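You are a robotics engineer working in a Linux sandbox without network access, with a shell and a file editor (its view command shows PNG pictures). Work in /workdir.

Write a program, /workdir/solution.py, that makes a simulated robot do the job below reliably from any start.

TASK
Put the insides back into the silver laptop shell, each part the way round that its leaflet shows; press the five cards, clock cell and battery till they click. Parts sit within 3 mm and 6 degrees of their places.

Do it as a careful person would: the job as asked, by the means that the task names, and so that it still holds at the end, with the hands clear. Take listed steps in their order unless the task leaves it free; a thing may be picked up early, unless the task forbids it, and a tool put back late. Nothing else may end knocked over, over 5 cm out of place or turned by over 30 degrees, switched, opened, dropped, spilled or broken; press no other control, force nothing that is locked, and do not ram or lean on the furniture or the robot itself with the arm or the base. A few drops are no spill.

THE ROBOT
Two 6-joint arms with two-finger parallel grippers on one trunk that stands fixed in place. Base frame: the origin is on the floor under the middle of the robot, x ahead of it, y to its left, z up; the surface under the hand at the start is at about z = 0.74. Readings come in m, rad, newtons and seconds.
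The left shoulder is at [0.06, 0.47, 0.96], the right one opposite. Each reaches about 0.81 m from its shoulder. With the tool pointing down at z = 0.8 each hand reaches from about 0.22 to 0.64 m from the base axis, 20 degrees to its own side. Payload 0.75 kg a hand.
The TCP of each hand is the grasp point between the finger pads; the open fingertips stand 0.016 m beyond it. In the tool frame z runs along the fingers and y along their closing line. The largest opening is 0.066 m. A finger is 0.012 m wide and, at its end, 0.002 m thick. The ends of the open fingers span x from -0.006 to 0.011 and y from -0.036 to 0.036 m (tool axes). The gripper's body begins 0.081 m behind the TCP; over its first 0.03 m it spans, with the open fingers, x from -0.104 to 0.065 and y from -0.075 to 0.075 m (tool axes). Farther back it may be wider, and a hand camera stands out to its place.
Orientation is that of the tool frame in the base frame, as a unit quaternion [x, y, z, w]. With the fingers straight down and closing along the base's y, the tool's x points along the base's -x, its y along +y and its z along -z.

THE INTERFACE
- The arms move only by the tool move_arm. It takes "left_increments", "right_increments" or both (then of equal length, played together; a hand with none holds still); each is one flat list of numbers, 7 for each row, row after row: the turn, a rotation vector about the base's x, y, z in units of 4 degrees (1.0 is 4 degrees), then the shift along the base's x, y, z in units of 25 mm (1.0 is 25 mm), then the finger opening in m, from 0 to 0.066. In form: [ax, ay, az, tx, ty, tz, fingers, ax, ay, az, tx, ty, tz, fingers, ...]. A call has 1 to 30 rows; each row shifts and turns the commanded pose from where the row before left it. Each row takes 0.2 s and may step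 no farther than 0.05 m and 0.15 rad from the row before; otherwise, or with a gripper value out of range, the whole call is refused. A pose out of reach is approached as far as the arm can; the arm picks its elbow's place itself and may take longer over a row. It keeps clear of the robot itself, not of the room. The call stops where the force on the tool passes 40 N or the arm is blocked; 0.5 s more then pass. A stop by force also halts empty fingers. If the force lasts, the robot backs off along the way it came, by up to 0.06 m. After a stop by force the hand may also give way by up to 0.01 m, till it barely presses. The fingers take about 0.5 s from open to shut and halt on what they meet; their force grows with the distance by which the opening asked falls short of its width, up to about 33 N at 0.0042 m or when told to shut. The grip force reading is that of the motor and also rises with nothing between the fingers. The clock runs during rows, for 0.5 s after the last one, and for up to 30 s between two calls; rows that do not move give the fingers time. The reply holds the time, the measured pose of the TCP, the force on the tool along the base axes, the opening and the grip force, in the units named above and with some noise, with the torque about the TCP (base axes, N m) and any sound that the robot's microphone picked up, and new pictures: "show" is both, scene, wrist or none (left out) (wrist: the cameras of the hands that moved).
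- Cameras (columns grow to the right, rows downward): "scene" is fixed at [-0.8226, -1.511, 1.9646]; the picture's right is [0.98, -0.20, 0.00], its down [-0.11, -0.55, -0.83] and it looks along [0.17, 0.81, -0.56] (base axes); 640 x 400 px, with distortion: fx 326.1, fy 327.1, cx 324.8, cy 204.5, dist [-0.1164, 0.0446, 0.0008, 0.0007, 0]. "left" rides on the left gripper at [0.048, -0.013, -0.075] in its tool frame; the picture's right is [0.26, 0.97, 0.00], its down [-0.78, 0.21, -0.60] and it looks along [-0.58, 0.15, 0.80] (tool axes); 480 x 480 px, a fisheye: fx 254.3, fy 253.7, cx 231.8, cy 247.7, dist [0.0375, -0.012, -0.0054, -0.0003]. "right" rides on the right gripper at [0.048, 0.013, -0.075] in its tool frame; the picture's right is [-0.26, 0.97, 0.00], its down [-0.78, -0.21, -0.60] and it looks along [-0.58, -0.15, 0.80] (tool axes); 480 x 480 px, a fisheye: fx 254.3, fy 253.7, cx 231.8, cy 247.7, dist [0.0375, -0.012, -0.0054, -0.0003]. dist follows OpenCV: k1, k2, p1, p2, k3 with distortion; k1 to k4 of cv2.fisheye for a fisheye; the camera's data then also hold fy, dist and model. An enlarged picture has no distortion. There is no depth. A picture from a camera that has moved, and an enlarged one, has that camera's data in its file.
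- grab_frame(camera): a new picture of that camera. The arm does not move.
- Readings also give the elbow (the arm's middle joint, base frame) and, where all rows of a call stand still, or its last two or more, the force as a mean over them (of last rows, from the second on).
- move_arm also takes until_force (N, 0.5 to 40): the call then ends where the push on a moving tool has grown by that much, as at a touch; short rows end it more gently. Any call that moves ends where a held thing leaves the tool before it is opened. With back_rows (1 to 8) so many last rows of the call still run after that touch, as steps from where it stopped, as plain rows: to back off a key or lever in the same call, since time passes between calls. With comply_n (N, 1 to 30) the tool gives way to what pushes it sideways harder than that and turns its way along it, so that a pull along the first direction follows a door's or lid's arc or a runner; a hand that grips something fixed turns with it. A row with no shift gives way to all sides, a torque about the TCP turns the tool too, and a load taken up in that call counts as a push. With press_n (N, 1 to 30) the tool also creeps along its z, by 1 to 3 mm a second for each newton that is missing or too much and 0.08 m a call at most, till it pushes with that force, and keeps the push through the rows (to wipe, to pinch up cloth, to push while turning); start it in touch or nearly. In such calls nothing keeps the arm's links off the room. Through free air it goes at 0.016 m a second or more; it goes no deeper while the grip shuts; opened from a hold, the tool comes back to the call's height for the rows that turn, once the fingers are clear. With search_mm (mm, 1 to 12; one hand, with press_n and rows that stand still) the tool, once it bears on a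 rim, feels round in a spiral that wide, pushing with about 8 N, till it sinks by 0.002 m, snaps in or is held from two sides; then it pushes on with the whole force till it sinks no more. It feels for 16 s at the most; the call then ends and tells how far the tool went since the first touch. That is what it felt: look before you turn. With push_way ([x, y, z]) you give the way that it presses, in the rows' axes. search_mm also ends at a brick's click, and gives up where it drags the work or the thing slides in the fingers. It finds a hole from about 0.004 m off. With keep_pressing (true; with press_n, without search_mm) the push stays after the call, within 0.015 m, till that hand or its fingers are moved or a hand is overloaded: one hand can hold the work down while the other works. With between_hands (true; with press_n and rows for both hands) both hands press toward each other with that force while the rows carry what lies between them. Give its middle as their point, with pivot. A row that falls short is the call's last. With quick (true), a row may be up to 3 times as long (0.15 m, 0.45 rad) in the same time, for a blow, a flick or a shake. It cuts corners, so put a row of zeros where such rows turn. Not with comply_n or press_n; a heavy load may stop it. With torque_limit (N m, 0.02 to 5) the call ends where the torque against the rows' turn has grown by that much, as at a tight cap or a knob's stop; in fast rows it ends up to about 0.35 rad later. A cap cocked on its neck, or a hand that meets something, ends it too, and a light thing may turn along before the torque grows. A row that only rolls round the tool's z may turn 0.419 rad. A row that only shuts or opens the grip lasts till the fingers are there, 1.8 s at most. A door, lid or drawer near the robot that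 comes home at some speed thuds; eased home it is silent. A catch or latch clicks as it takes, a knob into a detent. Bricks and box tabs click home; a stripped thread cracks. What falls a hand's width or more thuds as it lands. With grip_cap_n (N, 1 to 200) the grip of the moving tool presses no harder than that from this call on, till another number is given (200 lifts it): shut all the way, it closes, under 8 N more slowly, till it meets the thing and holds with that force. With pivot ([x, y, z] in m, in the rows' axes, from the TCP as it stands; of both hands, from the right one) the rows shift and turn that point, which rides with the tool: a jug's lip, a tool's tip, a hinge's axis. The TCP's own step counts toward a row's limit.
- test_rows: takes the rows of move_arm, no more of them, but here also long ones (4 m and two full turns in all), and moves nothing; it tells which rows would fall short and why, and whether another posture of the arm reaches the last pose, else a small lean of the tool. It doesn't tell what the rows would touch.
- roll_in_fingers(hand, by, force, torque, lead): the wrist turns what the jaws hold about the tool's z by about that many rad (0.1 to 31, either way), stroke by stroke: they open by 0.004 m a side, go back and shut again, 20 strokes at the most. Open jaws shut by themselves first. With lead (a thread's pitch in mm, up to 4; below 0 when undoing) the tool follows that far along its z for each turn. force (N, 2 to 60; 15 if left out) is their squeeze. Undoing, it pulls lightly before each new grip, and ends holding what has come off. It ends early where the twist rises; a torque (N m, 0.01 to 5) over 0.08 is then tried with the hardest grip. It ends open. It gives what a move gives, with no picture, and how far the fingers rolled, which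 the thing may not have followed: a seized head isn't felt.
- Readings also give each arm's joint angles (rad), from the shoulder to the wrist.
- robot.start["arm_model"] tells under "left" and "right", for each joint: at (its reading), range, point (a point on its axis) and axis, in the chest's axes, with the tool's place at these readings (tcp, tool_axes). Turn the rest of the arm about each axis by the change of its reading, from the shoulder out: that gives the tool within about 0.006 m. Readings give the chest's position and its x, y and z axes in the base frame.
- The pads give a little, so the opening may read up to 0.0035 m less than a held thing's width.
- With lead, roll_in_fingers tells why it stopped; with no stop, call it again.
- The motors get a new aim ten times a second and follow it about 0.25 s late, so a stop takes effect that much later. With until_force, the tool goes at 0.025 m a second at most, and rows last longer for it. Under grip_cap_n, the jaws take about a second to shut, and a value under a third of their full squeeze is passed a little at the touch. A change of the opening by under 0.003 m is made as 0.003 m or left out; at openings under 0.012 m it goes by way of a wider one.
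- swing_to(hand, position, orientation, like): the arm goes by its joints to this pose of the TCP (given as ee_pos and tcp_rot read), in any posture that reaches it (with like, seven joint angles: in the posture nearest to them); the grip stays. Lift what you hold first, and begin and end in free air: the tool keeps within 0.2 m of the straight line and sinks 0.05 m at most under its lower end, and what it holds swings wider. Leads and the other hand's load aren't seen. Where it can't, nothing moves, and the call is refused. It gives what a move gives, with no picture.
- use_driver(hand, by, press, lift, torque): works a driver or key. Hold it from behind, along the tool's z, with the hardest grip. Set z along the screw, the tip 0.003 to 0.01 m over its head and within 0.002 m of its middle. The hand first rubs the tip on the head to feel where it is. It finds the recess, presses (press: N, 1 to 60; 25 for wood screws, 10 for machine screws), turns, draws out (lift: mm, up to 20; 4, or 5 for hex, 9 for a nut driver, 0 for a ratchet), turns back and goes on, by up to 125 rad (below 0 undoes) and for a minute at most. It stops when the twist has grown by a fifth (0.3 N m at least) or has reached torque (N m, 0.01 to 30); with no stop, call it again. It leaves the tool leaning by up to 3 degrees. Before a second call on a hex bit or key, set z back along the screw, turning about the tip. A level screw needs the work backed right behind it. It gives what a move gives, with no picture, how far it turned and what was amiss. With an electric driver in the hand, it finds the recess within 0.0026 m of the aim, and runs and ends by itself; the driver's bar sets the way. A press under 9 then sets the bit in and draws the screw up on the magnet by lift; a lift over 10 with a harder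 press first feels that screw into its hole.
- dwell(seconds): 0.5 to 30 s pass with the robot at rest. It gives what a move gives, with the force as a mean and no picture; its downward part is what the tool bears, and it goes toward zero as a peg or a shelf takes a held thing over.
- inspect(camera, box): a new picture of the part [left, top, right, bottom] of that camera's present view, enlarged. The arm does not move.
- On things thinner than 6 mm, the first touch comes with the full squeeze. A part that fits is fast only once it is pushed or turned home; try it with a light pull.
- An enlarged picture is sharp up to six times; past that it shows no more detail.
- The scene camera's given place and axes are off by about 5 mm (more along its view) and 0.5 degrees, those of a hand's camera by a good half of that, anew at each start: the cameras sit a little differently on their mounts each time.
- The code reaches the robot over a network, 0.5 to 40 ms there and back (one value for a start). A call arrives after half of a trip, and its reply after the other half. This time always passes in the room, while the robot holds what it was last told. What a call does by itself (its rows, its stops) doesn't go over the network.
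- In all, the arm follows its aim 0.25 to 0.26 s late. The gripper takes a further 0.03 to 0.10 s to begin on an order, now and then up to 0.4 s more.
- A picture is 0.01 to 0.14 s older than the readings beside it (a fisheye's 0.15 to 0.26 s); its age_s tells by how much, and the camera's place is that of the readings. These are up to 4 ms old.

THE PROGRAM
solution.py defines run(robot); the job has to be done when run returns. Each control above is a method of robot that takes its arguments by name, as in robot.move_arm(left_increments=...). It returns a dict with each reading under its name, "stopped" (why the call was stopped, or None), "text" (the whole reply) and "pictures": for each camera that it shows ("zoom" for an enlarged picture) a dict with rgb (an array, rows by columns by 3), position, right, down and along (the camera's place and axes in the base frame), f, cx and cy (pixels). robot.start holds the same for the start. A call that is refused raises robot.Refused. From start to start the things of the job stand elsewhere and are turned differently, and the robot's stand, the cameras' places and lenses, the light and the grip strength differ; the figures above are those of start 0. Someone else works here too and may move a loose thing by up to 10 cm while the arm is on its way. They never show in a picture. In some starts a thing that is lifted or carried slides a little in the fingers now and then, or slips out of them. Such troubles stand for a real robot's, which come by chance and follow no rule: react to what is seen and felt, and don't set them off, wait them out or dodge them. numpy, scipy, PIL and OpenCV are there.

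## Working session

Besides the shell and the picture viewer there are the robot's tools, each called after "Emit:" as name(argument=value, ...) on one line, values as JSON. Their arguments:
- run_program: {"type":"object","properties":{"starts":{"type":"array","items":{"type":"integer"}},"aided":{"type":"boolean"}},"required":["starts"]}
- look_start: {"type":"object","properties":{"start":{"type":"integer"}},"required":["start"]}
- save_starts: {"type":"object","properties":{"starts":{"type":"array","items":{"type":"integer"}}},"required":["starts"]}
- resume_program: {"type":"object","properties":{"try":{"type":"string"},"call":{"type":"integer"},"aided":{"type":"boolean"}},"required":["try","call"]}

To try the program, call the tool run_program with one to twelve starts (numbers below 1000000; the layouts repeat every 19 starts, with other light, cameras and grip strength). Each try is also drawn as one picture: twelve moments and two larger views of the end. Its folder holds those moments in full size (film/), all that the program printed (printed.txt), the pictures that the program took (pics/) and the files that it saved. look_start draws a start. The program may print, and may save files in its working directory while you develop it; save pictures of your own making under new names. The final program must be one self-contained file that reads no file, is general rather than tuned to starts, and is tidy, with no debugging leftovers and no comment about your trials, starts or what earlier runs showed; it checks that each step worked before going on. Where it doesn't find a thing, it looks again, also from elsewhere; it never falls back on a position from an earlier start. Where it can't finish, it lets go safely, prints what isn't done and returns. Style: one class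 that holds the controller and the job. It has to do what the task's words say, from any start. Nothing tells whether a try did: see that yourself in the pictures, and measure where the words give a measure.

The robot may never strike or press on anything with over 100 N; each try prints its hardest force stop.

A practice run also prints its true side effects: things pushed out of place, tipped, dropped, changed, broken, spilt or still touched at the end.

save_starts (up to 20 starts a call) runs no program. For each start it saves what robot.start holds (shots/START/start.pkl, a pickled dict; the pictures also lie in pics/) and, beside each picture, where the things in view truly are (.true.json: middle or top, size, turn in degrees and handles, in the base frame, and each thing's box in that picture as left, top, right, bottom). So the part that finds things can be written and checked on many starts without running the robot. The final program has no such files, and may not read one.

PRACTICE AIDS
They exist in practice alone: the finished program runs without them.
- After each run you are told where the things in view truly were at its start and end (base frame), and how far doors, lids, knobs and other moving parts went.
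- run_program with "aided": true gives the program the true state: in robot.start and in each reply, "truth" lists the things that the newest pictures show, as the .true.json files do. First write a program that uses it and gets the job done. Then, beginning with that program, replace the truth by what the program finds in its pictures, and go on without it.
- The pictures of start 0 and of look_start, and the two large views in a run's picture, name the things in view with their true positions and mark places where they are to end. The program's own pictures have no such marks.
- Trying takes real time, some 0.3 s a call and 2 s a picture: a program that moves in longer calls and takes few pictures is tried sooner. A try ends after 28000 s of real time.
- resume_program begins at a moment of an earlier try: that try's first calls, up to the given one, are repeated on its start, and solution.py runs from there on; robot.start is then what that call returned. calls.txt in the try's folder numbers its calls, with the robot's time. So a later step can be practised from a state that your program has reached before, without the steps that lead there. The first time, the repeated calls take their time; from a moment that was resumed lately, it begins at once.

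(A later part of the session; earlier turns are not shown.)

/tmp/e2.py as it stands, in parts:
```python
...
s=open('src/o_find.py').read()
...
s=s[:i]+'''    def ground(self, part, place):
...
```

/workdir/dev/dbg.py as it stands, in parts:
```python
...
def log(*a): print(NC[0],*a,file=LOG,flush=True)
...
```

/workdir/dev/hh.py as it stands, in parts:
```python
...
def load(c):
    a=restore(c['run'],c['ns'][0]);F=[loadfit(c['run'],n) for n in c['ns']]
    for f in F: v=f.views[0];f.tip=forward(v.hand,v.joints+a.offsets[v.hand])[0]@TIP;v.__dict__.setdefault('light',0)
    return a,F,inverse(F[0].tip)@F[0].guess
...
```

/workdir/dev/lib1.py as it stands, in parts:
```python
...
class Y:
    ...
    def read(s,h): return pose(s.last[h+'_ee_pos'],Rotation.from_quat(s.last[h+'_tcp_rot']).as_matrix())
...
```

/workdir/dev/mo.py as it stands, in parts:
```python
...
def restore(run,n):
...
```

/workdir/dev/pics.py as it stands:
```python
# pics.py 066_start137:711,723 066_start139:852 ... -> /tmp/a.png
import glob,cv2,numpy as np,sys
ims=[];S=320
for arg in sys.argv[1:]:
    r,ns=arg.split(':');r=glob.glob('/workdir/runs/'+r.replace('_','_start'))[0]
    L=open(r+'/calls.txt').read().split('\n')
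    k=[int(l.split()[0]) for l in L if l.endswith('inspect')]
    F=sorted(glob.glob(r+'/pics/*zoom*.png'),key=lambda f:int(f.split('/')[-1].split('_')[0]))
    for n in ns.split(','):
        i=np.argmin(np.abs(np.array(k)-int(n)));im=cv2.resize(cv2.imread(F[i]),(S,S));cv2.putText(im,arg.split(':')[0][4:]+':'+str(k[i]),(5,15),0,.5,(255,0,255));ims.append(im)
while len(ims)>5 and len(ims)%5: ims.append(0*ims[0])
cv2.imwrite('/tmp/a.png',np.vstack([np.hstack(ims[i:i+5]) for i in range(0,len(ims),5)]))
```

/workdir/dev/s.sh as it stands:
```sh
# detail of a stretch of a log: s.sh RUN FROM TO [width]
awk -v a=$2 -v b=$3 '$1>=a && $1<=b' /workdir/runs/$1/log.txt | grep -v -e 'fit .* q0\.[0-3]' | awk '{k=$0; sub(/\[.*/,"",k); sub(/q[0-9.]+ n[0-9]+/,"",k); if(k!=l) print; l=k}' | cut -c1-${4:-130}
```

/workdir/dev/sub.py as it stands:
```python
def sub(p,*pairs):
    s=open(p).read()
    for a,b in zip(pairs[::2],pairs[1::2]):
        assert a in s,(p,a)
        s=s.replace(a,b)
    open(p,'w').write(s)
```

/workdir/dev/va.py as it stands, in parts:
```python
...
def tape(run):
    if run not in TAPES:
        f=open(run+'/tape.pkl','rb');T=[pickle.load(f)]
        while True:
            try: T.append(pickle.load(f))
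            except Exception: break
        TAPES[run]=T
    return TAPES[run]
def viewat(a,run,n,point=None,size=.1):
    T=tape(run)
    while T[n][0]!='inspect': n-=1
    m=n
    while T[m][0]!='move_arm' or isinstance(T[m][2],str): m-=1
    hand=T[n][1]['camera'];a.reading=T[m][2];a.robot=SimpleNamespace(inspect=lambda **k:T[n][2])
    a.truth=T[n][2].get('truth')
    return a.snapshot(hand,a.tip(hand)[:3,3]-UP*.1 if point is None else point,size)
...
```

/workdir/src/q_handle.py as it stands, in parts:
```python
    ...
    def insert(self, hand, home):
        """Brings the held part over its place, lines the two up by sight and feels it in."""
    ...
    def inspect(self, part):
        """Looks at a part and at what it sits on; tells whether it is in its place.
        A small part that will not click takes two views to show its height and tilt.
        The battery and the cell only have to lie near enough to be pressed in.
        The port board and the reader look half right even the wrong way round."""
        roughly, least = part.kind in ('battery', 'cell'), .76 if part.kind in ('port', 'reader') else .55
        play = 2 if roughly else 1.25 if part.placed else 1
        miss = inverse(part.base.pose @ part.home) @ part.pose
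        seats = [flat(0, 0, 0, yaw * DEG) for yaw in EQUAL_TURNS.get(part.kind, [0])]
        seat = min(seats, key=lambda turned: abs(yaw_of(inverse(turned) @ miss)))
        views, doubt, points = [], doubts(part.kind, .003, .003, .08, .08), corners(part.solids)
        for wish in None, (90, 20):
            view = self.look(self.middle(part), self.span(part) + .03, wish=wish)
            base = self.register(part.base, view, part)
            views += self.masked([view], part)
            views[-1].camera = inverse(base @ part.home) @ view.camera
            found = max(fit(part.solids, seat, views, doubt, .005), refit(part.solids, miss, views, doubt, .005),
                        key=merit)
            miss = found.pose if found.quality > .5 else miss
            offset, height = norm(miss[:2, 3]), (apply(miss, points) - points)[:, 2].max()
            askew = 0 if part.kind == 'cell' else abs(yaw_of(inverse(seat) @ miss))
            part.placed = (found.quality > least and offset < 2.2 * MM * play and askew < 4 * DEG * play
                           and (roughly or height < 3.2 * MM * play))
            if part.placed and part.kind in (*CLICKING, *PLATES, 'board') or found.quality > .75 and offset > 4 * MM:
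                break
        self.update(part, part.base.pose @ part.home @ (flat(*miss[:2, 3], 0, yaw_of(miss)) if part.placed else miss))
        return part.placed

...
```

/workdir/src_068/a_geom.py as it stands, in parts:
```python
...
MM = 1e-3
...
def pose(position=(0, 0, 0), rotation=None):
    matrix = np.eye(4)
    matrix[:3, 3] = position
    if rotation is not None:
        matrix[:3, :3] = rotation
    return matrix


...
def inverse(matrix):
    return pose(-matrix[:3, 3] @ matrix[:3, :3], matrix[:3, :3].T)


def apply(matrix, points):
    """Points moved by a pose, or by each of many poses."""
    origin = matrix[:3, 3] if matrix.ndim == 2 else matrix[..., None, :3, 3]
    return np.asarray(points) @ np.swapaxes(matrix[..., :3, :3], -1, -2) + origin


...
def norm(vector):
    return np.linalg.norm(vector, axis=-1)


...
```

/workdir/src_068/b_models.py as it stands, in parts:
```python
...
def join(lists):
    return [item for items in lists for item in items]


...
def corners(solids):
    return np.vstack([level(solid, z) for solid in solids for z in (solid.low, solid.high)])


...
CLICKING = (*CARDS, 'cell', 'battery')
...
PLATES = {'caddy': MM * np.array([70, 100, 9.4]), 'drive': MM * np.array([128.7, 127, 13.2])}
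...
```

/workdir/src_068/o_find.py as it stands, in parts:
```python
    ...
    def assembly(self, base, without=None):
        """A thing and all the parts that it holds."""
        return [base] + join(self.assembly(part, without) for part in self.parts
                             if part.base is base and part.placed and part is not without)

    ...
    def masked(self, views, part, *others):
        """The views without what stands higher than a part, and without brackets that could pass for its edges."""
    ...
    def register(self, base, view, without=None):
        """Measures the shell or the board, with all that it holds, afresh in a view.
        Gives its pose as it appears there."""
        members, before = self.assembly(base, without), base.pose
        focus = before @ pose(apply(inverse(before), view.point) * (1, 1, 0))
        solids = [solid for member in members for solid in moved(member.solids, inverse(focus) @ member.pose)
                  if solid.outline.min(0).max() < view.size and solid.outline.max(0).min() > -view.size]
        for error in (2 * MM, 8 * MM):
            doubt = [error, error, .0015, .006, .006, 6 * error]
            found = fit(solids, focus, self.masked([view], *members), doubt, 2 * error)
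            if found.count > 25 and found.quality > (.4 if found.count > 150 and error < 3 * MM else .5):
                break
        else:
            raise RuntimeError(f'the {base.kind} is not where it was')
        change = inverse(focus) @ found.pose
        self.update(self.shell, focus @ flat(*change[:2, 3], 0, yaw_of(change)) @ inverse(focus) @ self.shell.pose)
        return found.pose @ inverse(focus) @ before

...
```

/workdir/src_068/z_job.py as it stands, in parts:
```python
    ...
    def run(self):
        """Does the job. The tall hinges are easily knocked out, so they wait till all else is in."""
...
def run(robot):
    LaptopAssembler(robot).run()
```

```bash
cd /workdir && cat > /tmp/t20.py <<'E'
exec(open('dev/va.py').read())
import re,glob
from multiprocessing import Pool
def cases(run):
    L=open(run+'/log.txt').read().split('\n');out=[]
    for i,l in enumerate(L):
        m=re.match(r'(\d+)\s+inspect (speaker|hinge|blower) (True|False)',l)
        if m:
            ns=[];j=i-1
            while ' fit ' in L[j]:
                n=int(L[j].split()[0])
                if n not in ns: ns.insert(0,n)
                j-=1
            T=tape(run);ns=[n for n in ns if T[n][0]=='inspect'][-2:]
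            out.append((m[2],m[3],ns))
    return out
def one(run):
    res=[]
    for kind,was,ns in cases(run):
        if len(ns)<2: continue
        row=[]
        for var in 'ABC':
            a=restore(run,ns[0])
            # the state of the next save knows what had been placed
            clock=[n for n in map(int,re.findall(r'(\d+)\s+press battery True',open(run+'/log.txt').read()))]
            bat=[p for p in a.parts if p.kind=='battery'][0]
            if clock and clock[0]<ns[0] and not bat.placed:
                b=restore(run,10000);bb=[p for p in b.parts if p.kind=='battery'][0];bat.pose=a.shell.pose@inverse(b.shell.pose)@bb.pose;bat.placed=True
            if var=='C' and bat.placed: bat.pose=a.shell.pose@bat.home
            v0=viewat(a,run,ns[0]);ray=v0.camera[:3,2];hit=v0.camera[:3,3]+ray*(.755-v0.camera[2,3])/ray[2]
            p=min([p for p in a.parts if p.kind==kind],key=lambda p:norm((a.shell.pose@p.home)[:3,3]-hit))
            if not p.placed: p.pose=a.shell.pose@p.home
            p.placed=False
            it=iter(ns);a.look=lambda pt,size,**k:viewat(a,run,next(it),pt,size)
            if var!='A':
                [q for q in a.parts if q.kind=='pipe'][0].placed=False
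            F=[];_f=globals()['fit']
            def spy(*x):
                f=_f(*x);F.append((len(x[0]),f));return f
            globals()['fit']=spy
            try: ok=a.inspect(p)
            except (RuntimeError,StopIteration) as e: ok=None
            globals()['fit']=_f
            rq=[f.quality for n,f in F if n>12]
            own=[f for n,f in F if n<=12];k=max(own[-2:],key=merit) if own else None
            pts=corners(p.solids);h=(apply(k.pose,pts)-pts)[:,2].max()*1e3 if k else np.nan
            row.append((ok,rq,h,k.quality if k else 0))
        res.append((run[5:],kind,was,ns,row))
    return res
with Pool(2) as P: R=join(P.map(one,sorted(glob.glob('runs/06[89]_*'))))
pickle.dump(R,open('/tmp/R20.pkl','wb'))
for kind in('speaker','hinge','blower'):
  for i,v in enumerate('ABC'):
    S=[r[4][i] for r in R if r[1]==kind]
    print(kind,v,len(S),'bad',sum(not s[0] for s in S),'regq',np.percentile(join(s[1] for s in S),[0,5,50]).round(2),'h',np.nanpercentile([s[2] for s in S],[5,50,90,97]).round(1))
for r in R:
    if r[2]=='False' or not all(x[0] for x in r[4]): print(r[:4],[(x[0],np.round(x[1],2).tolist(),round(x[2],1),round(x[3],2)) for x in r[4]])
E
time python3 /tmp/t20.py 2>&1 | sed 's/np.float64//g;s/np.True_/T/g;s/np.False_/F/g' | tail -40
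```

```text
Still running in the background as job /tmp/bash_jobs.1000/c668a82a6ea4 (pid 16131).
```

```bash
ps aux --sort=-%cpu | head -5 | cut -c1-160; free -m; cat /tmp/bash_jobs.1000/c668a82a6ea4/stdout | tail
```

```text
USER       PID %CPU %MEM    VSZ   RSS TTY      STAT START   TIME COMMAND
root         1  0.6  0.4  69468 17572 ?        S<Ll Dec27   8:47 /process_api --firecracker-init --addr 0.0.0.0:2024 --max-ws-buffer-size 32768 --block-local-co
               total        used        free      shared  buff/cache   available
Mem:            3984        2461        1569          13         156        1523
Swap:              0           0           0
```

```bash
cd /workdir && kill -- -$(cat /tmp/bash_jobs.1000/c668a82a6ea4/pid); sleep 1; python3 - <<'E'
s=open('/tmp/t20.py').read()
s=s.replace("    return res\n","    TAPES.clear();print(run,flush=True,file=sys.stderr)\n    return res\n").replace("Pool(2)","Pool(2,maxtasksperchild=1)").replace("sorted(glob.glob('runs/06[89]_*'))","['runs/069_start%d'%n for n in (209,211,220,213,218,219)],1").replace("speaker|hinge|blower","speaker|hinge").replace("('speaker','hinge','blower')","('speaker','hinge')")
open('/tmp/t20.py','w').write(s)
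E
time timeout 200 python3 /tmp/t20.py 2>&1 | sed 's/np.float64//g;s/np.True_/T/g;s/np.False_/F/g' | tail -40
```

```text
runs/069_start209
runs/069_start211
runs/069_start213
runs/069_start220
runs/069_start218
runs/069_start219
speaker A 43 bad 6 regq [0.42 0.46 0.6 ] h [-0.   1.   4.1  5.5]
speaker B 43 bad 3 regq [0.46 0.5  0.63] h [-0.   0.9  2.6  5.5]
speaker C 43 bad 5 regq [0.42 0.52 0.65] h [-0.3  0.6  3.8  5.2]
hinge A 20 bad 0 regq [0.47 0.5  0.63] h [-0.8  0.4  1.   1.3]
hinge B 20 bad 0 regq [0.47 0.52 0.65] h [-0.8  0.3  1.   1.3]
hinge C 20 bad 0 regq [0.49 0.53 0.65] h [-0.6  0.3  0.9  1.4]
('069_start209', 'speaker', 'False', [1254, 1257]) [(T, [0.5, 0.46], (2.6), (0.77)), (T, [0.57, 0.56], (2.7), (0.79)), (T, [0.67, 0.59], (2.5), (0.78))]
('069_start209', 'speaker', 'True', [1365, 1367]) [(F, [0.58, 0.43], (4.1), (0.78)), (T, [0.66, 0.47], (3.3), (0.77)), (T, [0.66, 0.62], (2.4), (0.83))]
('069_start209', 'speaker', 'False', [1397, 1400]) [(F, [0.52, 0.42], (5.4), (0.79)), (T, [0.56, 0.55], (2.6), (0.77)), (T, [0.62, 0.57], (2.4), (0.78))]
('069_start209', 'speaker', 'False', [1586, 1589]) [(F, [0.54, 0.44], (5.3), (0.77)), (F, [0.62, 0.47], (5.5), (0.76)), (T, [0.66, 0.59], (2.7), (0.83))]
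('069_start209', 'speaker', 'False', [1724, 1726]) [(F, [0.62, 0.42], (4.1), (0.8)), (T, [0.66, 0.52], (2.6), (0.79)), (T, [0.65, 0.58], (2.4), (0.85))]
('069_start211', 'speaker', 'False', [1089, 1092]) [(F, [0.66, 0.74], (6.7), (0.82)), (F, [0.7, 0.75], (6.7), (0.84)), (F, [0.7, 0.75], (6.7), (0.84))]
('069_start220', 'speaker', 'False', [1198, 1201]) [(F, [0.75, 0.81], (5.5), (0.93)), (F, [0.75, 0.81], (5.5), (0.93)), (F, [0.75, 0.81], (5.5), (0.93))]
('069_start213', 'speaker', 'True', [1244, 1247]) [(T, [0.6, 0.49], (0.9), (0.89)), (T, [0.6, 0.49], (0.9), (0.89)), (F, [0.52, 0.54], (4.0), (0.78))]
('069_start219', 'speaker', 'True', [1088, 1091]) [(T, [0.61, 0.48], (2.3), (0.78)), (T, [0.61, 0.48], (2.3), (0.78)), (F, [0.6, 0.42], (4.4), (0.54))]
('069_start219', 'speaker', 'True', [1275, 1278]) [(T, [0.61, 0.46], (2.5), (0.76)), (T, [0.61, 0.46], (2.5), (0.76)), (F, [0.6, 0.42], (4.2), (0.54))]
real	0m56.394s
user	1m48.147s
sys	0m2.537s
```

```bash
cd /workdir && bash dev/s.sh 069_start214 700 745 130 | grep -v " fit "; bash dev/s.sh 069_start213 772 790 130| grep -v " fit "; cat > /tmp/tp.py <<'E'
import pickle,numpy as np,sys
np.set_printoptions(precision=3,suppress=True,linewidth=200)
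from scipy.spatial.transform import Rotation as R
run,h,a,b=sys.argv[1:5]
f=open('runs/%s/tape.pkl'%run,'rb');s=pickle.load(f);n=0
while n<int(b):
    k,kw,o=pickle.load(f);n+=1
    if int(a)<=n and k=='move_arm':
        r=R.from_quat(o[h+'_tcp_rot']).as_matrix()
        print(n,len(kw.get(h+'_increments',[]))//7,np.array(o[h+'_ee_pos']),'z',r[:,2],'x',r[:,0],'F',o[h+'_ft_force'],'gap',o[h+'_finger_gap'],bool(o['stopped']))
E
python3 /tmp/tp.py 069_start214 right 714 735;  python3 /tmp/tp.py 069_start213 right 780 785;python3 dev/pics.py 069_214:711,720,728,737 069_213:777
```

```text
701    shove right 74.2 to [298.8 -457.8 -0.7 | 0.2 0.3 -28.1]
701 STATE drive t=1295 cpu=98
703   at [293.0 -462.0 -0.6 | 0.0 -0.0 -28.9]
706    lower h 0.1 miss [-0.4 -0.2 -0.1 -2.1] bear 3.3/6.3
709    shove right 165.2 to [287.4 -324.6 -0.6 | 0.1 0.0 40.5]
709 STATE drive t=1319 cpu=100
711   at [286.2 -327.9 -0.3 | -0.1 -0.4 40.6]
715    lower h -0.5 miss [ 3.   1.1  0.5 -2.1] bear 2.5/5.8
716    STOPPED stopped in row 7 (right hand): the force on the tool passed its limit at 47 N (the readings are from after the stop
717    STOPPED stopped in row 9 (right hand): the force on the tool passed its limit at 45 N (the readings are from after the stop
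718    shove right 103.9 to [302.2 -313.0 -0.3 | -0.1 -0.4 52.5]
718 STATE drive t=1339 cpu=102
720   at [297.4 -316.2 -0.7 | -0.0 -0.2 46.8]
724    lower h -0.6 miss [-0.5  0.4  0.6 -2.7] bear 3.2/6.0
726    shove right 20.3 to [308.9 -332.3 -0.7 | -0.0 -0.2 51.3]
726 STATE drive t=1357 cpu=103
728   at [305.8 -325.8 -0.6 | -0.0 -0.1 51.2]
732    lower h -1.2 miss [ 2.2  0.4  1.2 -4.1] bear 3.3/6.1
733    STOPPED stopped in row 6 (right hand): the force on the tool passed its limit at 50 N (the readings are from after the stop
735    shove right 94.2 to [339.7 -254.1 -0.6 | 0.0 -0.1 88.2]
735 STATE drive t=1377 cpu=105
738   at [340.5 -257.6 -0.6 | -0.0 0.1 84.9]
738  > stand_up drive
741    lower h -1.7 miss [0.3 0.9 1.7 4.5] bear 3.2/5.7
774    lower h -1.1 miss [0.1 0.8 1.1 1.3] bear 3.5/5.9
776    shove right 2.7 to [286.1 -280.1 -0.1 | -0.3 -0.4 39.2]
776 STATE drive t=1431 cpu=100
778   at [285.8 -279.5 0.2 | -0.3 -0.4 38.9]
781    lower h -0.3 miss [1.2 2.  0.3 5.4] bear 3.5/5.9
782    STOPPED stopped in row 8 (right hand): the force on the tool passed its limit at 48 N (the readings are from after the stop
784    shove right 112.1 to [332.3 -202.2 0.2 | -0.1 -0.5 94.9]
784 STATE drive t=1450 cpu=102
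786   at [339.4 -211.8 -0.3 | -0.3 0.1 80.4]
789    lower h -0.6 miss [ 0.9 -0.2  0.6 -5.8] bear 3.7/6.2
714 3 [ 0.246 -0.392  0.764] z [ 0.015  0.006 -1.   ] x [-0.719 -0.695 -0.015] F [2.3, 1.1, 4.1] gap 0.066 False
715 3 [ 0.245 -0.393  0.763] z [ 0.011  0.005 -1.   ] x [-0.719 -0.695 -0.011] F [-2.8, 0.4, 2.2] gap 0.066 False
716 26 [ 0.252 -0.392  0.764] z [-0.034 -0.011 -0.999] x [-0.662 -0.749  0.031] F [1.2, 0.6, 1.4] gap 0.066 True
717 24 [ 0.276 -0.382  0.77 ] z [-0.003  0.005 -1.   ] x [-0.562 -0.827 -0.003] F [0.5, -0.2, 9.2] gap 0.0653 True
718 6 [ 0.275 -0.386  0.801] z [ 0.012  0.007 -1.   ] x [-0.564 -0.826 -0.012] F [-1.7, 0.1, -6.2] gap 0.066 False
719 11 [ 0.331 -0.28   0.862] z [-0.033 -0.115 -0.993] x [-0.321 -0.94   0.119] F [-5.8, -5.3, 0.6] gap 0.066 False
721 28 [ 0.247 -0.275  0.789] z [-0.28   0.278 -0.919] x [-0.706  0.589  0.393] F [0.7, -0.7, 3.4] gap 0.066 False
722 6 [ 0.243 -0.273  0.774] z [-0.285  0.272 -0.919] x [-0.709  0.585  0.393] F [2.5, 0.3, 3.8] gap 0.066 False
723 3 [ 0.243 -0.273  0.762] z [-0.285  0.271 -0.919] x [-0.712  0.582  0.393] F [1.7, 0.5, 3.1] gap 0.066 False
724 3 [ 0.244 -0.274  0.761] z [-0.277  0.271 -0.922] x [-0.712  0.586  0.386] F [2.6, 0.3, 3.2] gap 0.066 False
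725 5 [ 0.253 -0.295  0.763] z [-0.302  0.258 -0.918] x [-0.75   0.53   0.395] F [-6.7, 0.8, 7.2] gap 0.066 False
726 6 [ 0.248 -0.293  0.795] z [-0.305  0.257 -0.917] x [-0.754  0.523  0.397] F [-1.6, -0.9, -5.8] gap 0.066 False
727 11 [ 0.329 -0.363  0.861] z [-0.089  0.096 -0.991] x [-0.783  0.608  0.13 ] F [-1.4, 0.2, -4.5] gap 0.066 False
729 18 [ 0.28  -0.395  0.788] z [ 0.021  0.007 -1.   ] x [-0.578 -0.816 -0.018] F [2.7, 0.4, 3.8] gap 0.066 False
730 6 [ 0.28  -0.396  0.773] z [ 0.014  0.012 -1.   ] x [-0.584 -0.812 -0.018] F [0.7, 1.1, 4.4] gap 0.066 False
731 3 [ 0.279 -0.398  0.762] z [ 0.01   0.003 -1.   ] x [-0.584 -0.812 -0.008] F [2.1, -1.6, 2.7] gap 0.066 False
732 3 [ 0.278 -0.397  0.76 ] z [ 0.003  0.006 -1.   ] x [-0.577 -0.817 -0.007] F [-1.6, 0.0, 2.1] gap 0.066 False
733 22 [ 0.283 -0.394  0.762] z [-0.03  -0.017 -0.999] x [-0.525 -0.851  0.03 ] F [1.0, -0.1, 2.5] gap 0.0656 True
734 21 [ 0.367 -0.324  0.766] z [ 0.024  0.019 -1.   ] x [ 0.014 -1.    -0.018] F [-5.1, -6.4, 3.0] gap 0.066 False
735 6 [ 0.37  -0.326  0.798] z [ 0.032  0.03  -0.999] x [ 0.009 -1.    -0.03 ] F [-0.5, 0.4, -5.3] gap 0.066 False
780 6 [ 0.243 -0.346  0.773] z [ 0.012 -0.01  -1.   ] x [-0.75  -0.661 -0.003] F [1.4, 1.4, 3.7] gap 0.0661 False
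781 3 [ 0.241 -0.348  0.76 ] z [ 0.    -0.013 -1.   ] x [-0.756 -0.654  0.008] F [0.3, 0.9, 3.5] gap 0.0661 False
782 26 [ 0.255 -0.346  0.761] z [-0.035 -0.034 -0.999] x [-0.653 -0.756  0.048] F [0.8, 1.6, 4.5] gap 0.0655 True
783 23 [ 0.367 -0.279  0.764] z [ 0.013 -0.012 -1.   ] x [ 0.116 -0.993  0.013] F [-6.0, -11.6, 3.9] gap 0.0661 False
784 6 [ 0.37  -0.281  0.795] z [ 0.013 -0.001 -1.   ] x [ 0.12  -0.993  0.002] F [-1.3, -0.3, -5.0] gap 0.0661 False
785 11 [ 0.332 -0.166  0.863] z [ 0.09  -0.131 -0.987] x [ 0.432 -0.888  0.157] F [-5.3, -7.9, 0.2] gap 0.0661 False
```

View /tmp/a.png

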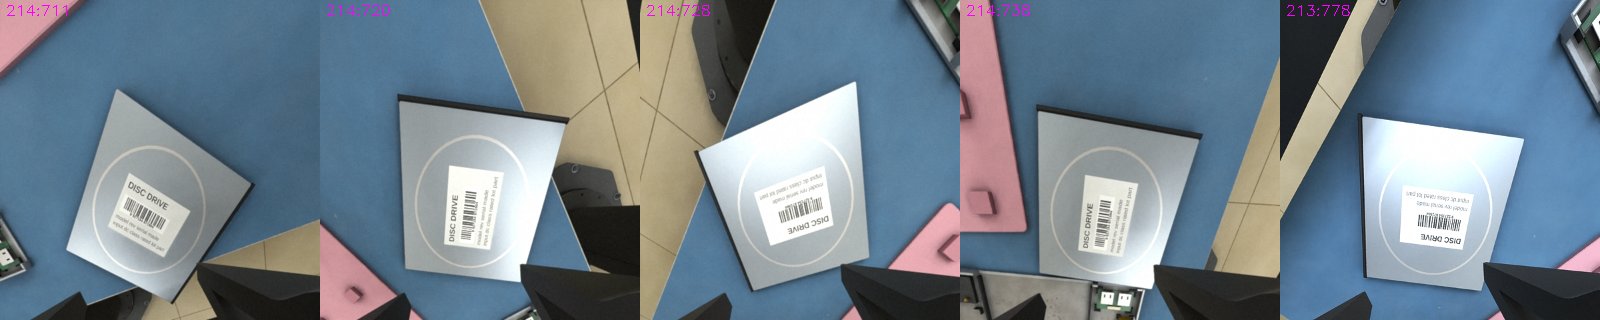

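```bash
cd /workdir && python3 - <<'E'
exec(open('dev/sub.py').read())
sub('src/o_find.py','''        Gives its pose as it appears there."""
        members, before = self.assembly(base, without), base.pose
''','''        Gives its pose as it appears there. The pipe hangs askew over the shell's floor and is no guide to that."""
        members = [member for member in self.assembly(base, without) if member.kind != 'pipe' or base is not self.shell]
        before = base.pose
''')
sub('src/q_handle.py','''        A small part that will not click takes two views to show its height and tilt.
''','''        A small part that will not click takes two views to show its height and tilt; a poor second one is replaced.
''','''        for wish in None, (90, 20):
''','''        for wish in None, (90, 20), (-70, 20):
''','''            views += self.masked([view], part)
            views[-1].camera''','''            views = views[:1] + self.masked([view], part)
            views[-1].camera''','''            if part.placed and part.kind in (*CLICKING, *PLATES, 'board') or found.quality > .75 and offset > 4 * MM:
                break
''','''            if wish and (part.placed or not .5 < found.quality < .82):
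                break
            if part.placed and part.kind in (*CLICKING, *PLATES, 'board') or found.quality > .75 and offset > 4 * MM:
                break
''')
E
grep -n "def inspect" -A34 src/q_handle.py; grep -h "inspect \(jack\|hinge\|blower\|pipe\|chip\) False" -B1 runs/06[3-9]*/log.txt | grep -v "^--" | cut -c1-75 | paste - - | awk '{print $3,$4,$16,$17,$18,$19,$20,$21,$22,$23,$24}' | head -50
```

```text
183:    def inspect(self, part):
184-        """Looks at a part and at what it sits on; tells whether it is in its place.
185-        A small part that will not click takes two views to show its height and tilt; a poor second one is replaced.
186-        The battery and the cell only have to lie near enough to be pressed in.
187-        The port board and the reader look half right even the wrong way round."""
188-        roughly, least = part.kind in ('battery', 'cell'), .76 if part.kind in ('port', 'reader') else .55
189-        play = 2 if roughly else 1.25 if part.placed else 1
190-        miss = inverse(part.base.pose @ part.home) @ part.pose
191-        seats = [flat(0, 0, 0, yaw * DEG) for yaw in EQUAL_TURNS.get(part.kind, [0])]
192-        seat = min(seats, key=lambda turned: abs(yaw_of(inverse(turned) @ miss)))
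193-        views, doubt, points = [], doubts(part.kind, .003, .003, .08, .08), corners(part.solids)
194-        for wish in None, (90, 20), (-70, 20):
195-            view = self.look(self.middle(part), self.span(part) + .03, wish=wish)
196-            base = self.register(part.base, view, part)
197-            views = views[:1] + self.masked([view], part)
198-            views[-1].camera = inverse(base @ part.home) @ view.camera
199-            found = max(fit(part.solids, seat, views, doubt, .005), refit(part.solids, miss, views, doubt, .005),
200-                        key=merit)
201-            miss = found.pose if found.quality > .5 else miss
202-            offset, height = norm(miss[:2, 3]), (apply(miss, points) - points)[:, 2].max()
203-            askew = 0 if part.kind == 'cell' else abs(yaw_of(inverse(seat) @ miss))
204-            part.placed = (found.quality > least and offset < 2.2 * MM * play and askew < 4 * DEG * play
205-                           and (roughly or height < 3.2 * MM * play))
206-            if wish and (part.placed or not .5 < found.quality < .82):
207-                break
208-            if part.placed and part.kind in (*CLICKING, *PLATES, 'board') or found.quality > .75 and offset > 4 * MM:
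209-                break
210-        self.update(part, part.base.pose @ part.home @ (flat(*miss[:2, 3], 0, yaw_of(miss)) if part.placed else miss))
211-        return part.placed
212-
213-    def press(self, part):
214-        """Presses a part down with the shut fingers, harder and harder, until it clicks."""
215-        top = UP * corners(part.solids)[:, 2].max()
216-        tips = [part.pose @ pose(top, tool_axes(heading * DEG, lean * DEG))
217-                for heading in range(0, 360, 30) for lean in range(-18, 49, 6)]
pipe q0.73 pipe False [1.1 1.3 3.0 | -1.5 -4.5 0.6][1.1
pipe q0.61 pipe False [0.1 -0.1 -2.2 | 1.0 -1.5 0.7][0.1
jack q0.65 jack False [-0.2 0.2 2.8 | -4.4 -0.7 0.1][-0.2
pipe q0.72 pipe False [1.3 1.0 3.1 | -1.1 -4.6 0.8][1.2
chip q0.73 chip False [0.0 3.1 1.4 | 6.1 -0.3 0.5][0.0
pipe q0.17 pipe False [7.2 -4.2 10.2 | 1.3 1.3 0.3][0.3
pipe q0.16 pipe False [6.3 -5.6 11.5 | 1.3 1.0 -0.7][1.3
pipe q0.59 pipe False [1.3 -2.9 3.5 | 1.9 -5.9 8.5][1.2
pipe q0.75 pipe False [1.6 -4.9 3.0 | -0.6 -6.5 9.3][1.6
pipe q0.79 pipe False [3.1 3.2 3.9 | -0.3 -7.2 0.9][3.1
pipe q0.73 pipe False [0.9 0.2 -0.8 | -1.0 -3.6 0.1][0.8
pipe q0.72 pipe False [1.4 0.8 -0.8 | -0.9 -3.7 0.5][1.4
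pipe q0.71 pipe False [0.7 -0.1 -0.8 | -1.2 -3.7 0.2][0.7
pipe q0.69 pipe False [1.6 1.0 -0.9 | -1.3 -3.8 0.3][1.6
pipe q0.71 pipe False [1.4 -0.5 -0.5 | -1.6 -3.8 0.8][1.4
pipe q0.72 pipe False [1.4 -0.1 -0.5 | -1.4 -3.9 0.4][1.4
jack q0.18 jack False [-2.0 -3.3 1.5 | -0.3 1.2 -0.5][-0.7
pipe q0.20 pipe False [0.8 -1.1 8.5 | -0.6 -1.2 -2.0][0.5
blower q0.10 blower False [-4.1 -6.9 0.7 | 0.5 -1.8 -2.0][-1.4
jack q0.14 jack False [2.3 -5.3 2.2 | 1.2 0.9 0.5][0.6
chip q0.19 chip False [-1.6 -4.2 0.6 | -1.3 3.4 0.9][-0.7
jack q0.23 jack False [-0.5 -3.2 0.1 | 1.2 1.0 0.1][0.2
jack q0.18 jack False [0.1 -7.9 9.2 | -64.9 -1.0 -0.4][0.2
pipe q0.82 pipe False [-10.5 5.4 5.2 | -0.5 3.8 3.0][-10.5
pipe q0.73 pipe False [-0.7 1.7 2.7 | -1.3 -4.6 0.7][-0.7
pipe q0.70 pipe False [0.4 0.2 1.4 | -1.6 -4.1 0.2][0.4
jack q0.21 jack False [2.7 -2.9 0.7 | 0.6 0.0 1.4][1.2
pipe q0.32 pipe False [-4.8 -2.7 8.7 | -1.4 0.7 -4.4][0.5
jack q0.13 jack False [0.3 -3.8 0.6 | 0.8 -1.1 -0.7][2.2
jack q0.24 jack False [-2.9 -3.2 0.2 | 0.3 -1.0 -1.2][-1.5
pipe q0.63 pipe False [2.8 -4.2 11.0 | 1.3 2.3 0.7][5.1
pipe q0.76 pipe False [4.7 -0.9 2.8 | 1.7 -3.9 -2.5][4.7
jack q0.62 jack False [-0.6 -0.8 1.9 | -7.3 0.3 0.2][-0.8
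hinge q0.47 hinge False [0.3 -0.9 0.0 | -0.6 0.5 0.1][0.3
pipe q0.72 pipe False [0.4 0.6 1.1 | 0.8 -4.4 0.2][0.4
jack q0.69 jack False [0.4 -0.1 2.3 | -7.6 -0.5 1.1][0.3
jack q0.36 jack False [0.4 -3.5 3.9 | -5.2 -0.4 -0.5][-0.1
pipe q0.73 pipe False [0.3 -0.0 1.8 | -2.0 -4.2 0.2][0.3
pipe q0.77 pipe False [4.0 0.6 2.3 | -0.3 -4.7 -1.7][4.0
pipe q0.77 pipe False [-1.0 0.4 2.7 | -1.3 -4.6 0.1][-1.0
```

```bash
cd /workdir && ls && wc -l src/*.py && sed -n 150,260p src/q_handle.py && cat dev/mk.sh && grep -n LIMIT dev/dbg.py
```

```text
__pycache__
dev
log.txt
pics
runs
shots
solution.py
src
src_048
src_056
src_057
src_058
src_059
src_060
src_062
src_063
src_065
src_066
src_068
src_tidy
start0
   165 src/a_geom.py
   494 src/b_models.py
   437 src/c_vision.py
   283 src/m_motion.py
   110 src/n_look.py
   390 src/o_find.py
   115 src/p_plan.py
   327 src/q_handle.py
   265 src/r_plates.py
   101 src/z_job.py
  2687 total
    def rub(self, hand, goal):
        """Rubs a long part round on its rim, more firmly with each round, so that one end after the other drops in."""
        ring = np.array([turn(UP * angle)[0] for angle in np.arange(20) * np.pi / 10] + [np.zeros(3)] * 3)
        for force in (.7, 1.4, 2.1, 2.8):
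            miss, _ = self.steering(hand, goal)
            if miss[2] > -2.5 * MM:
                break
            tip = shifted(self.tip(hand), (*miss[:2], 0))
            path = [self.solve(hand, shifted(tip, 1.5 * MM * ray)) for ray in ring]
            self.play(hand, path, push=force * np.cross(ring, UP) - 2 * UP, free=False)

    def insert(self, hand, home):
        """Brings the held part over its place, lines the two up by sight and feels it in."""
        hold = self.held[hand]
        part, rim = hold.part, HANDLING[hold.part.kind].rim
        target, part.clicks = part.base.pose @ home, self.clicks
        self.travel(hand, self.over(hand, target, .026), wait=3)
        self.measure_hold(hand, again=True)
        view = self.snapshot(hand, target[:3, 3], max(self.span(part) + .04, .13))
        goal = self.register(part.base, hide(view, bodies(part.solids, self.tip(hand) @ hold.place))) @ home
        touch = self.hover(hand, self.over(hand, goal, rim + 4.5 * MM))
        height = self.lower(hand, goal, -.004, rim, touch)
        if part.kind == 'battery':
            self.rub(hand, goal)
        else:
            height = self.dab(hand, goal, height, touch)
        if part.kind == 'hinge' and height > .8 * rim:
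            raise RuntimeError('it does not go on to its pins')
        if part.lying:
            self.lay_down(hand)
        else:
            self.release(hand)

    def inspect(self, part):
        """Looks at a part and at what it sits on; tells whether it is in its place.
        A small part that will not click takes two views to show its height and tilt; a poor second one is replaced.
        The battery and the cell only have to lie near enough to be pressed in.
        The port board and the reader look half right even the wrong way round."""
        roughly, least = part.kind in ('battery', 'cell'), .76 if part.kind in ('port', 'reader') else .55
        play = 2 if roughly else 1.25 if part.placed else 1
        miss = inverse(part.base.pose @ part.home) @ part.pose
        seats = [flat(0, 0, 0, yaw * DEG) for yaw in EQUAL_TURNS.get(part.kind, [0])]
        seat = min(seats, key=lambda turned: abs(yaw_of(inverse(turned) @ miss)))
        views, doubt, points = [], doubts(part.kind, .003, .003, .08, .08), corners(part.solids)
        for wish in None, (90, 20), (-70, 20):
            view = self.look(self.middle(part), self.span(part) + .03, wish=wish)
            base = self.register(part.base, view, part)
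            views = views[:1] + self.masked([view], part)
            views[-1].camera = inverse(base @ part.home) @ view.camera
            found = max(fit(part.solids, seat, views, doubt, .005), refit(part.solids, miss, views, doubt, .005),
                        key=merit)
            miss = found.pose if found.quality > .5 else miss
            offset, height = norm(miss[:2, 3]), (apply(miss, points) - points)[:, 2].max()
            askew = 0 if part.kind == 'cell' else abs(yaw_of(inverse(seat) @ miss))
            part.placed = (found.quality > least and offset < 2.2 * MM * play and askew < 4 * DEG * play
                           and (roughly or height < 3.2 * MM * play))
            if wish and (part.placed or not .5 < found.quality < .82):
                break
            if part.placed and part.kind in (*CLICKING, *PLATES, 'board') or found.quality > .75 and offset > 4 * MM:
                break
        self.update(part, part.base.pose @ part.home @ (flat(*miss[:2, 3], 0, yaw_of(miss)) if part.placed else miss))
        return part.placed

    def press(self, part):
        """Presses a part down with the shut fingers, harder and harder, until it clicks."""
        top = UP * corners(part.solids)[:, 2].max()
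        tips = [part.pose @ pose(top, tool_axes(heading * DEG, lean * DEG))
                for heading in range(0, 360, 30) for lean in range(-18, 49, 6)]
        tips = np.array([shifted(tip, UP * abs(tip[2, 0]) * 5 * MM) for tip in tips])
        free = clearance(apply(tips, gripper(0)), self.things(part)) > 2 * MM
        costs = np.where(free, [self.strain(hand, tips) + 4 * tips[:, 2, 0] ** 2 for hand in HANDS], np.inf)
        if not np.isfinite(costs).any():
            raise RuntimeError('it cannot be reached to press it')
        hand, tip = HANDS[costs.argmin() // len(tips)], tips[costs.argmin() % len(tips)]
        self.travel(hand, shifted(tip, UP * .02), opening=0, grip_cap_n=10)
        self.hover(hand, shifted(tip, UP * .003))
        for force in (8, 13, 19, 25, 30):
            stopped = self.send(hand, [self.aim[hand]] * 8, press_n=force, push_way=[0, 0, -1])
            part.clicked = self.clicks > part.clicks
            if stopped or part.clicked:
                break
        self.move(hand, shifted(self.tip(hand), UP * .02), pace=.005)
        if not part.clicked:
            raise RuntimeError('it did not click')

    def deliver(self, part, leg, away):
        """Puts the held part in its place or, failing that, somewhere better; tells whether it got there."""
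        hand, hold = leg.hand, self.held[leg.hand]
        if leg.towed:
            self.move(hand, *flat(0, 0, .004) @ self.tow_path(part, leg.relay) @ inverse(hold.place), pace=.008)
            self.release(hand)
            return True
        self.move(hand, shifted(self.tip(hand), UP * .02), pace=.005)
        if part.kind in FALLEN and leg.relay is None:
            self.tip_over(hand)
            return True
        if not leg.rough and part.kind not in FALLEN:
            self.measure_hold(hand)
            grip = grip_set(part.kind, [shifted(inverse(hold.place), UP * .9 * MM)], [hold.width], [0])
            leg = self.route(part, grip, np.array([[0 if other == hand else np.inf] for other in HANDS]), away)
        if np.isfinite(leg.cost) and leg.relay is None:
            self.insert(hand, leg.home)
            return self.inspect(part)
        self.put_down(hand, part.pose if leg.relay is None else leg.relay)
        return leg.relay is not None

    def fetch(self, part, away=None):
        """One leg of a part's way. A grip with which that does not work out is shunned from then on."""
        leg = self.plan(part, away)
        push = self.may_have_fallen(part) and (not leg or part.misses > 2) and self.dislodging(part)
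        if push:
cd /workdir; cat src/[a-z]_*.py "$@" > solution.py; python3 -m py_compile solution.py && wc -l solution.py
4:LOG=open('log.txt','w');VIEWS=[];NC=[0];VERB=[0];LOC=[0];LIMIT=[1800,700];LAST=[0];REC=[0]
12:            if NC[0]>LIMIT[0] or time.process_time()>LIMIT[1]: print('WATCHDOG');raise KeyboardInterrupt
```

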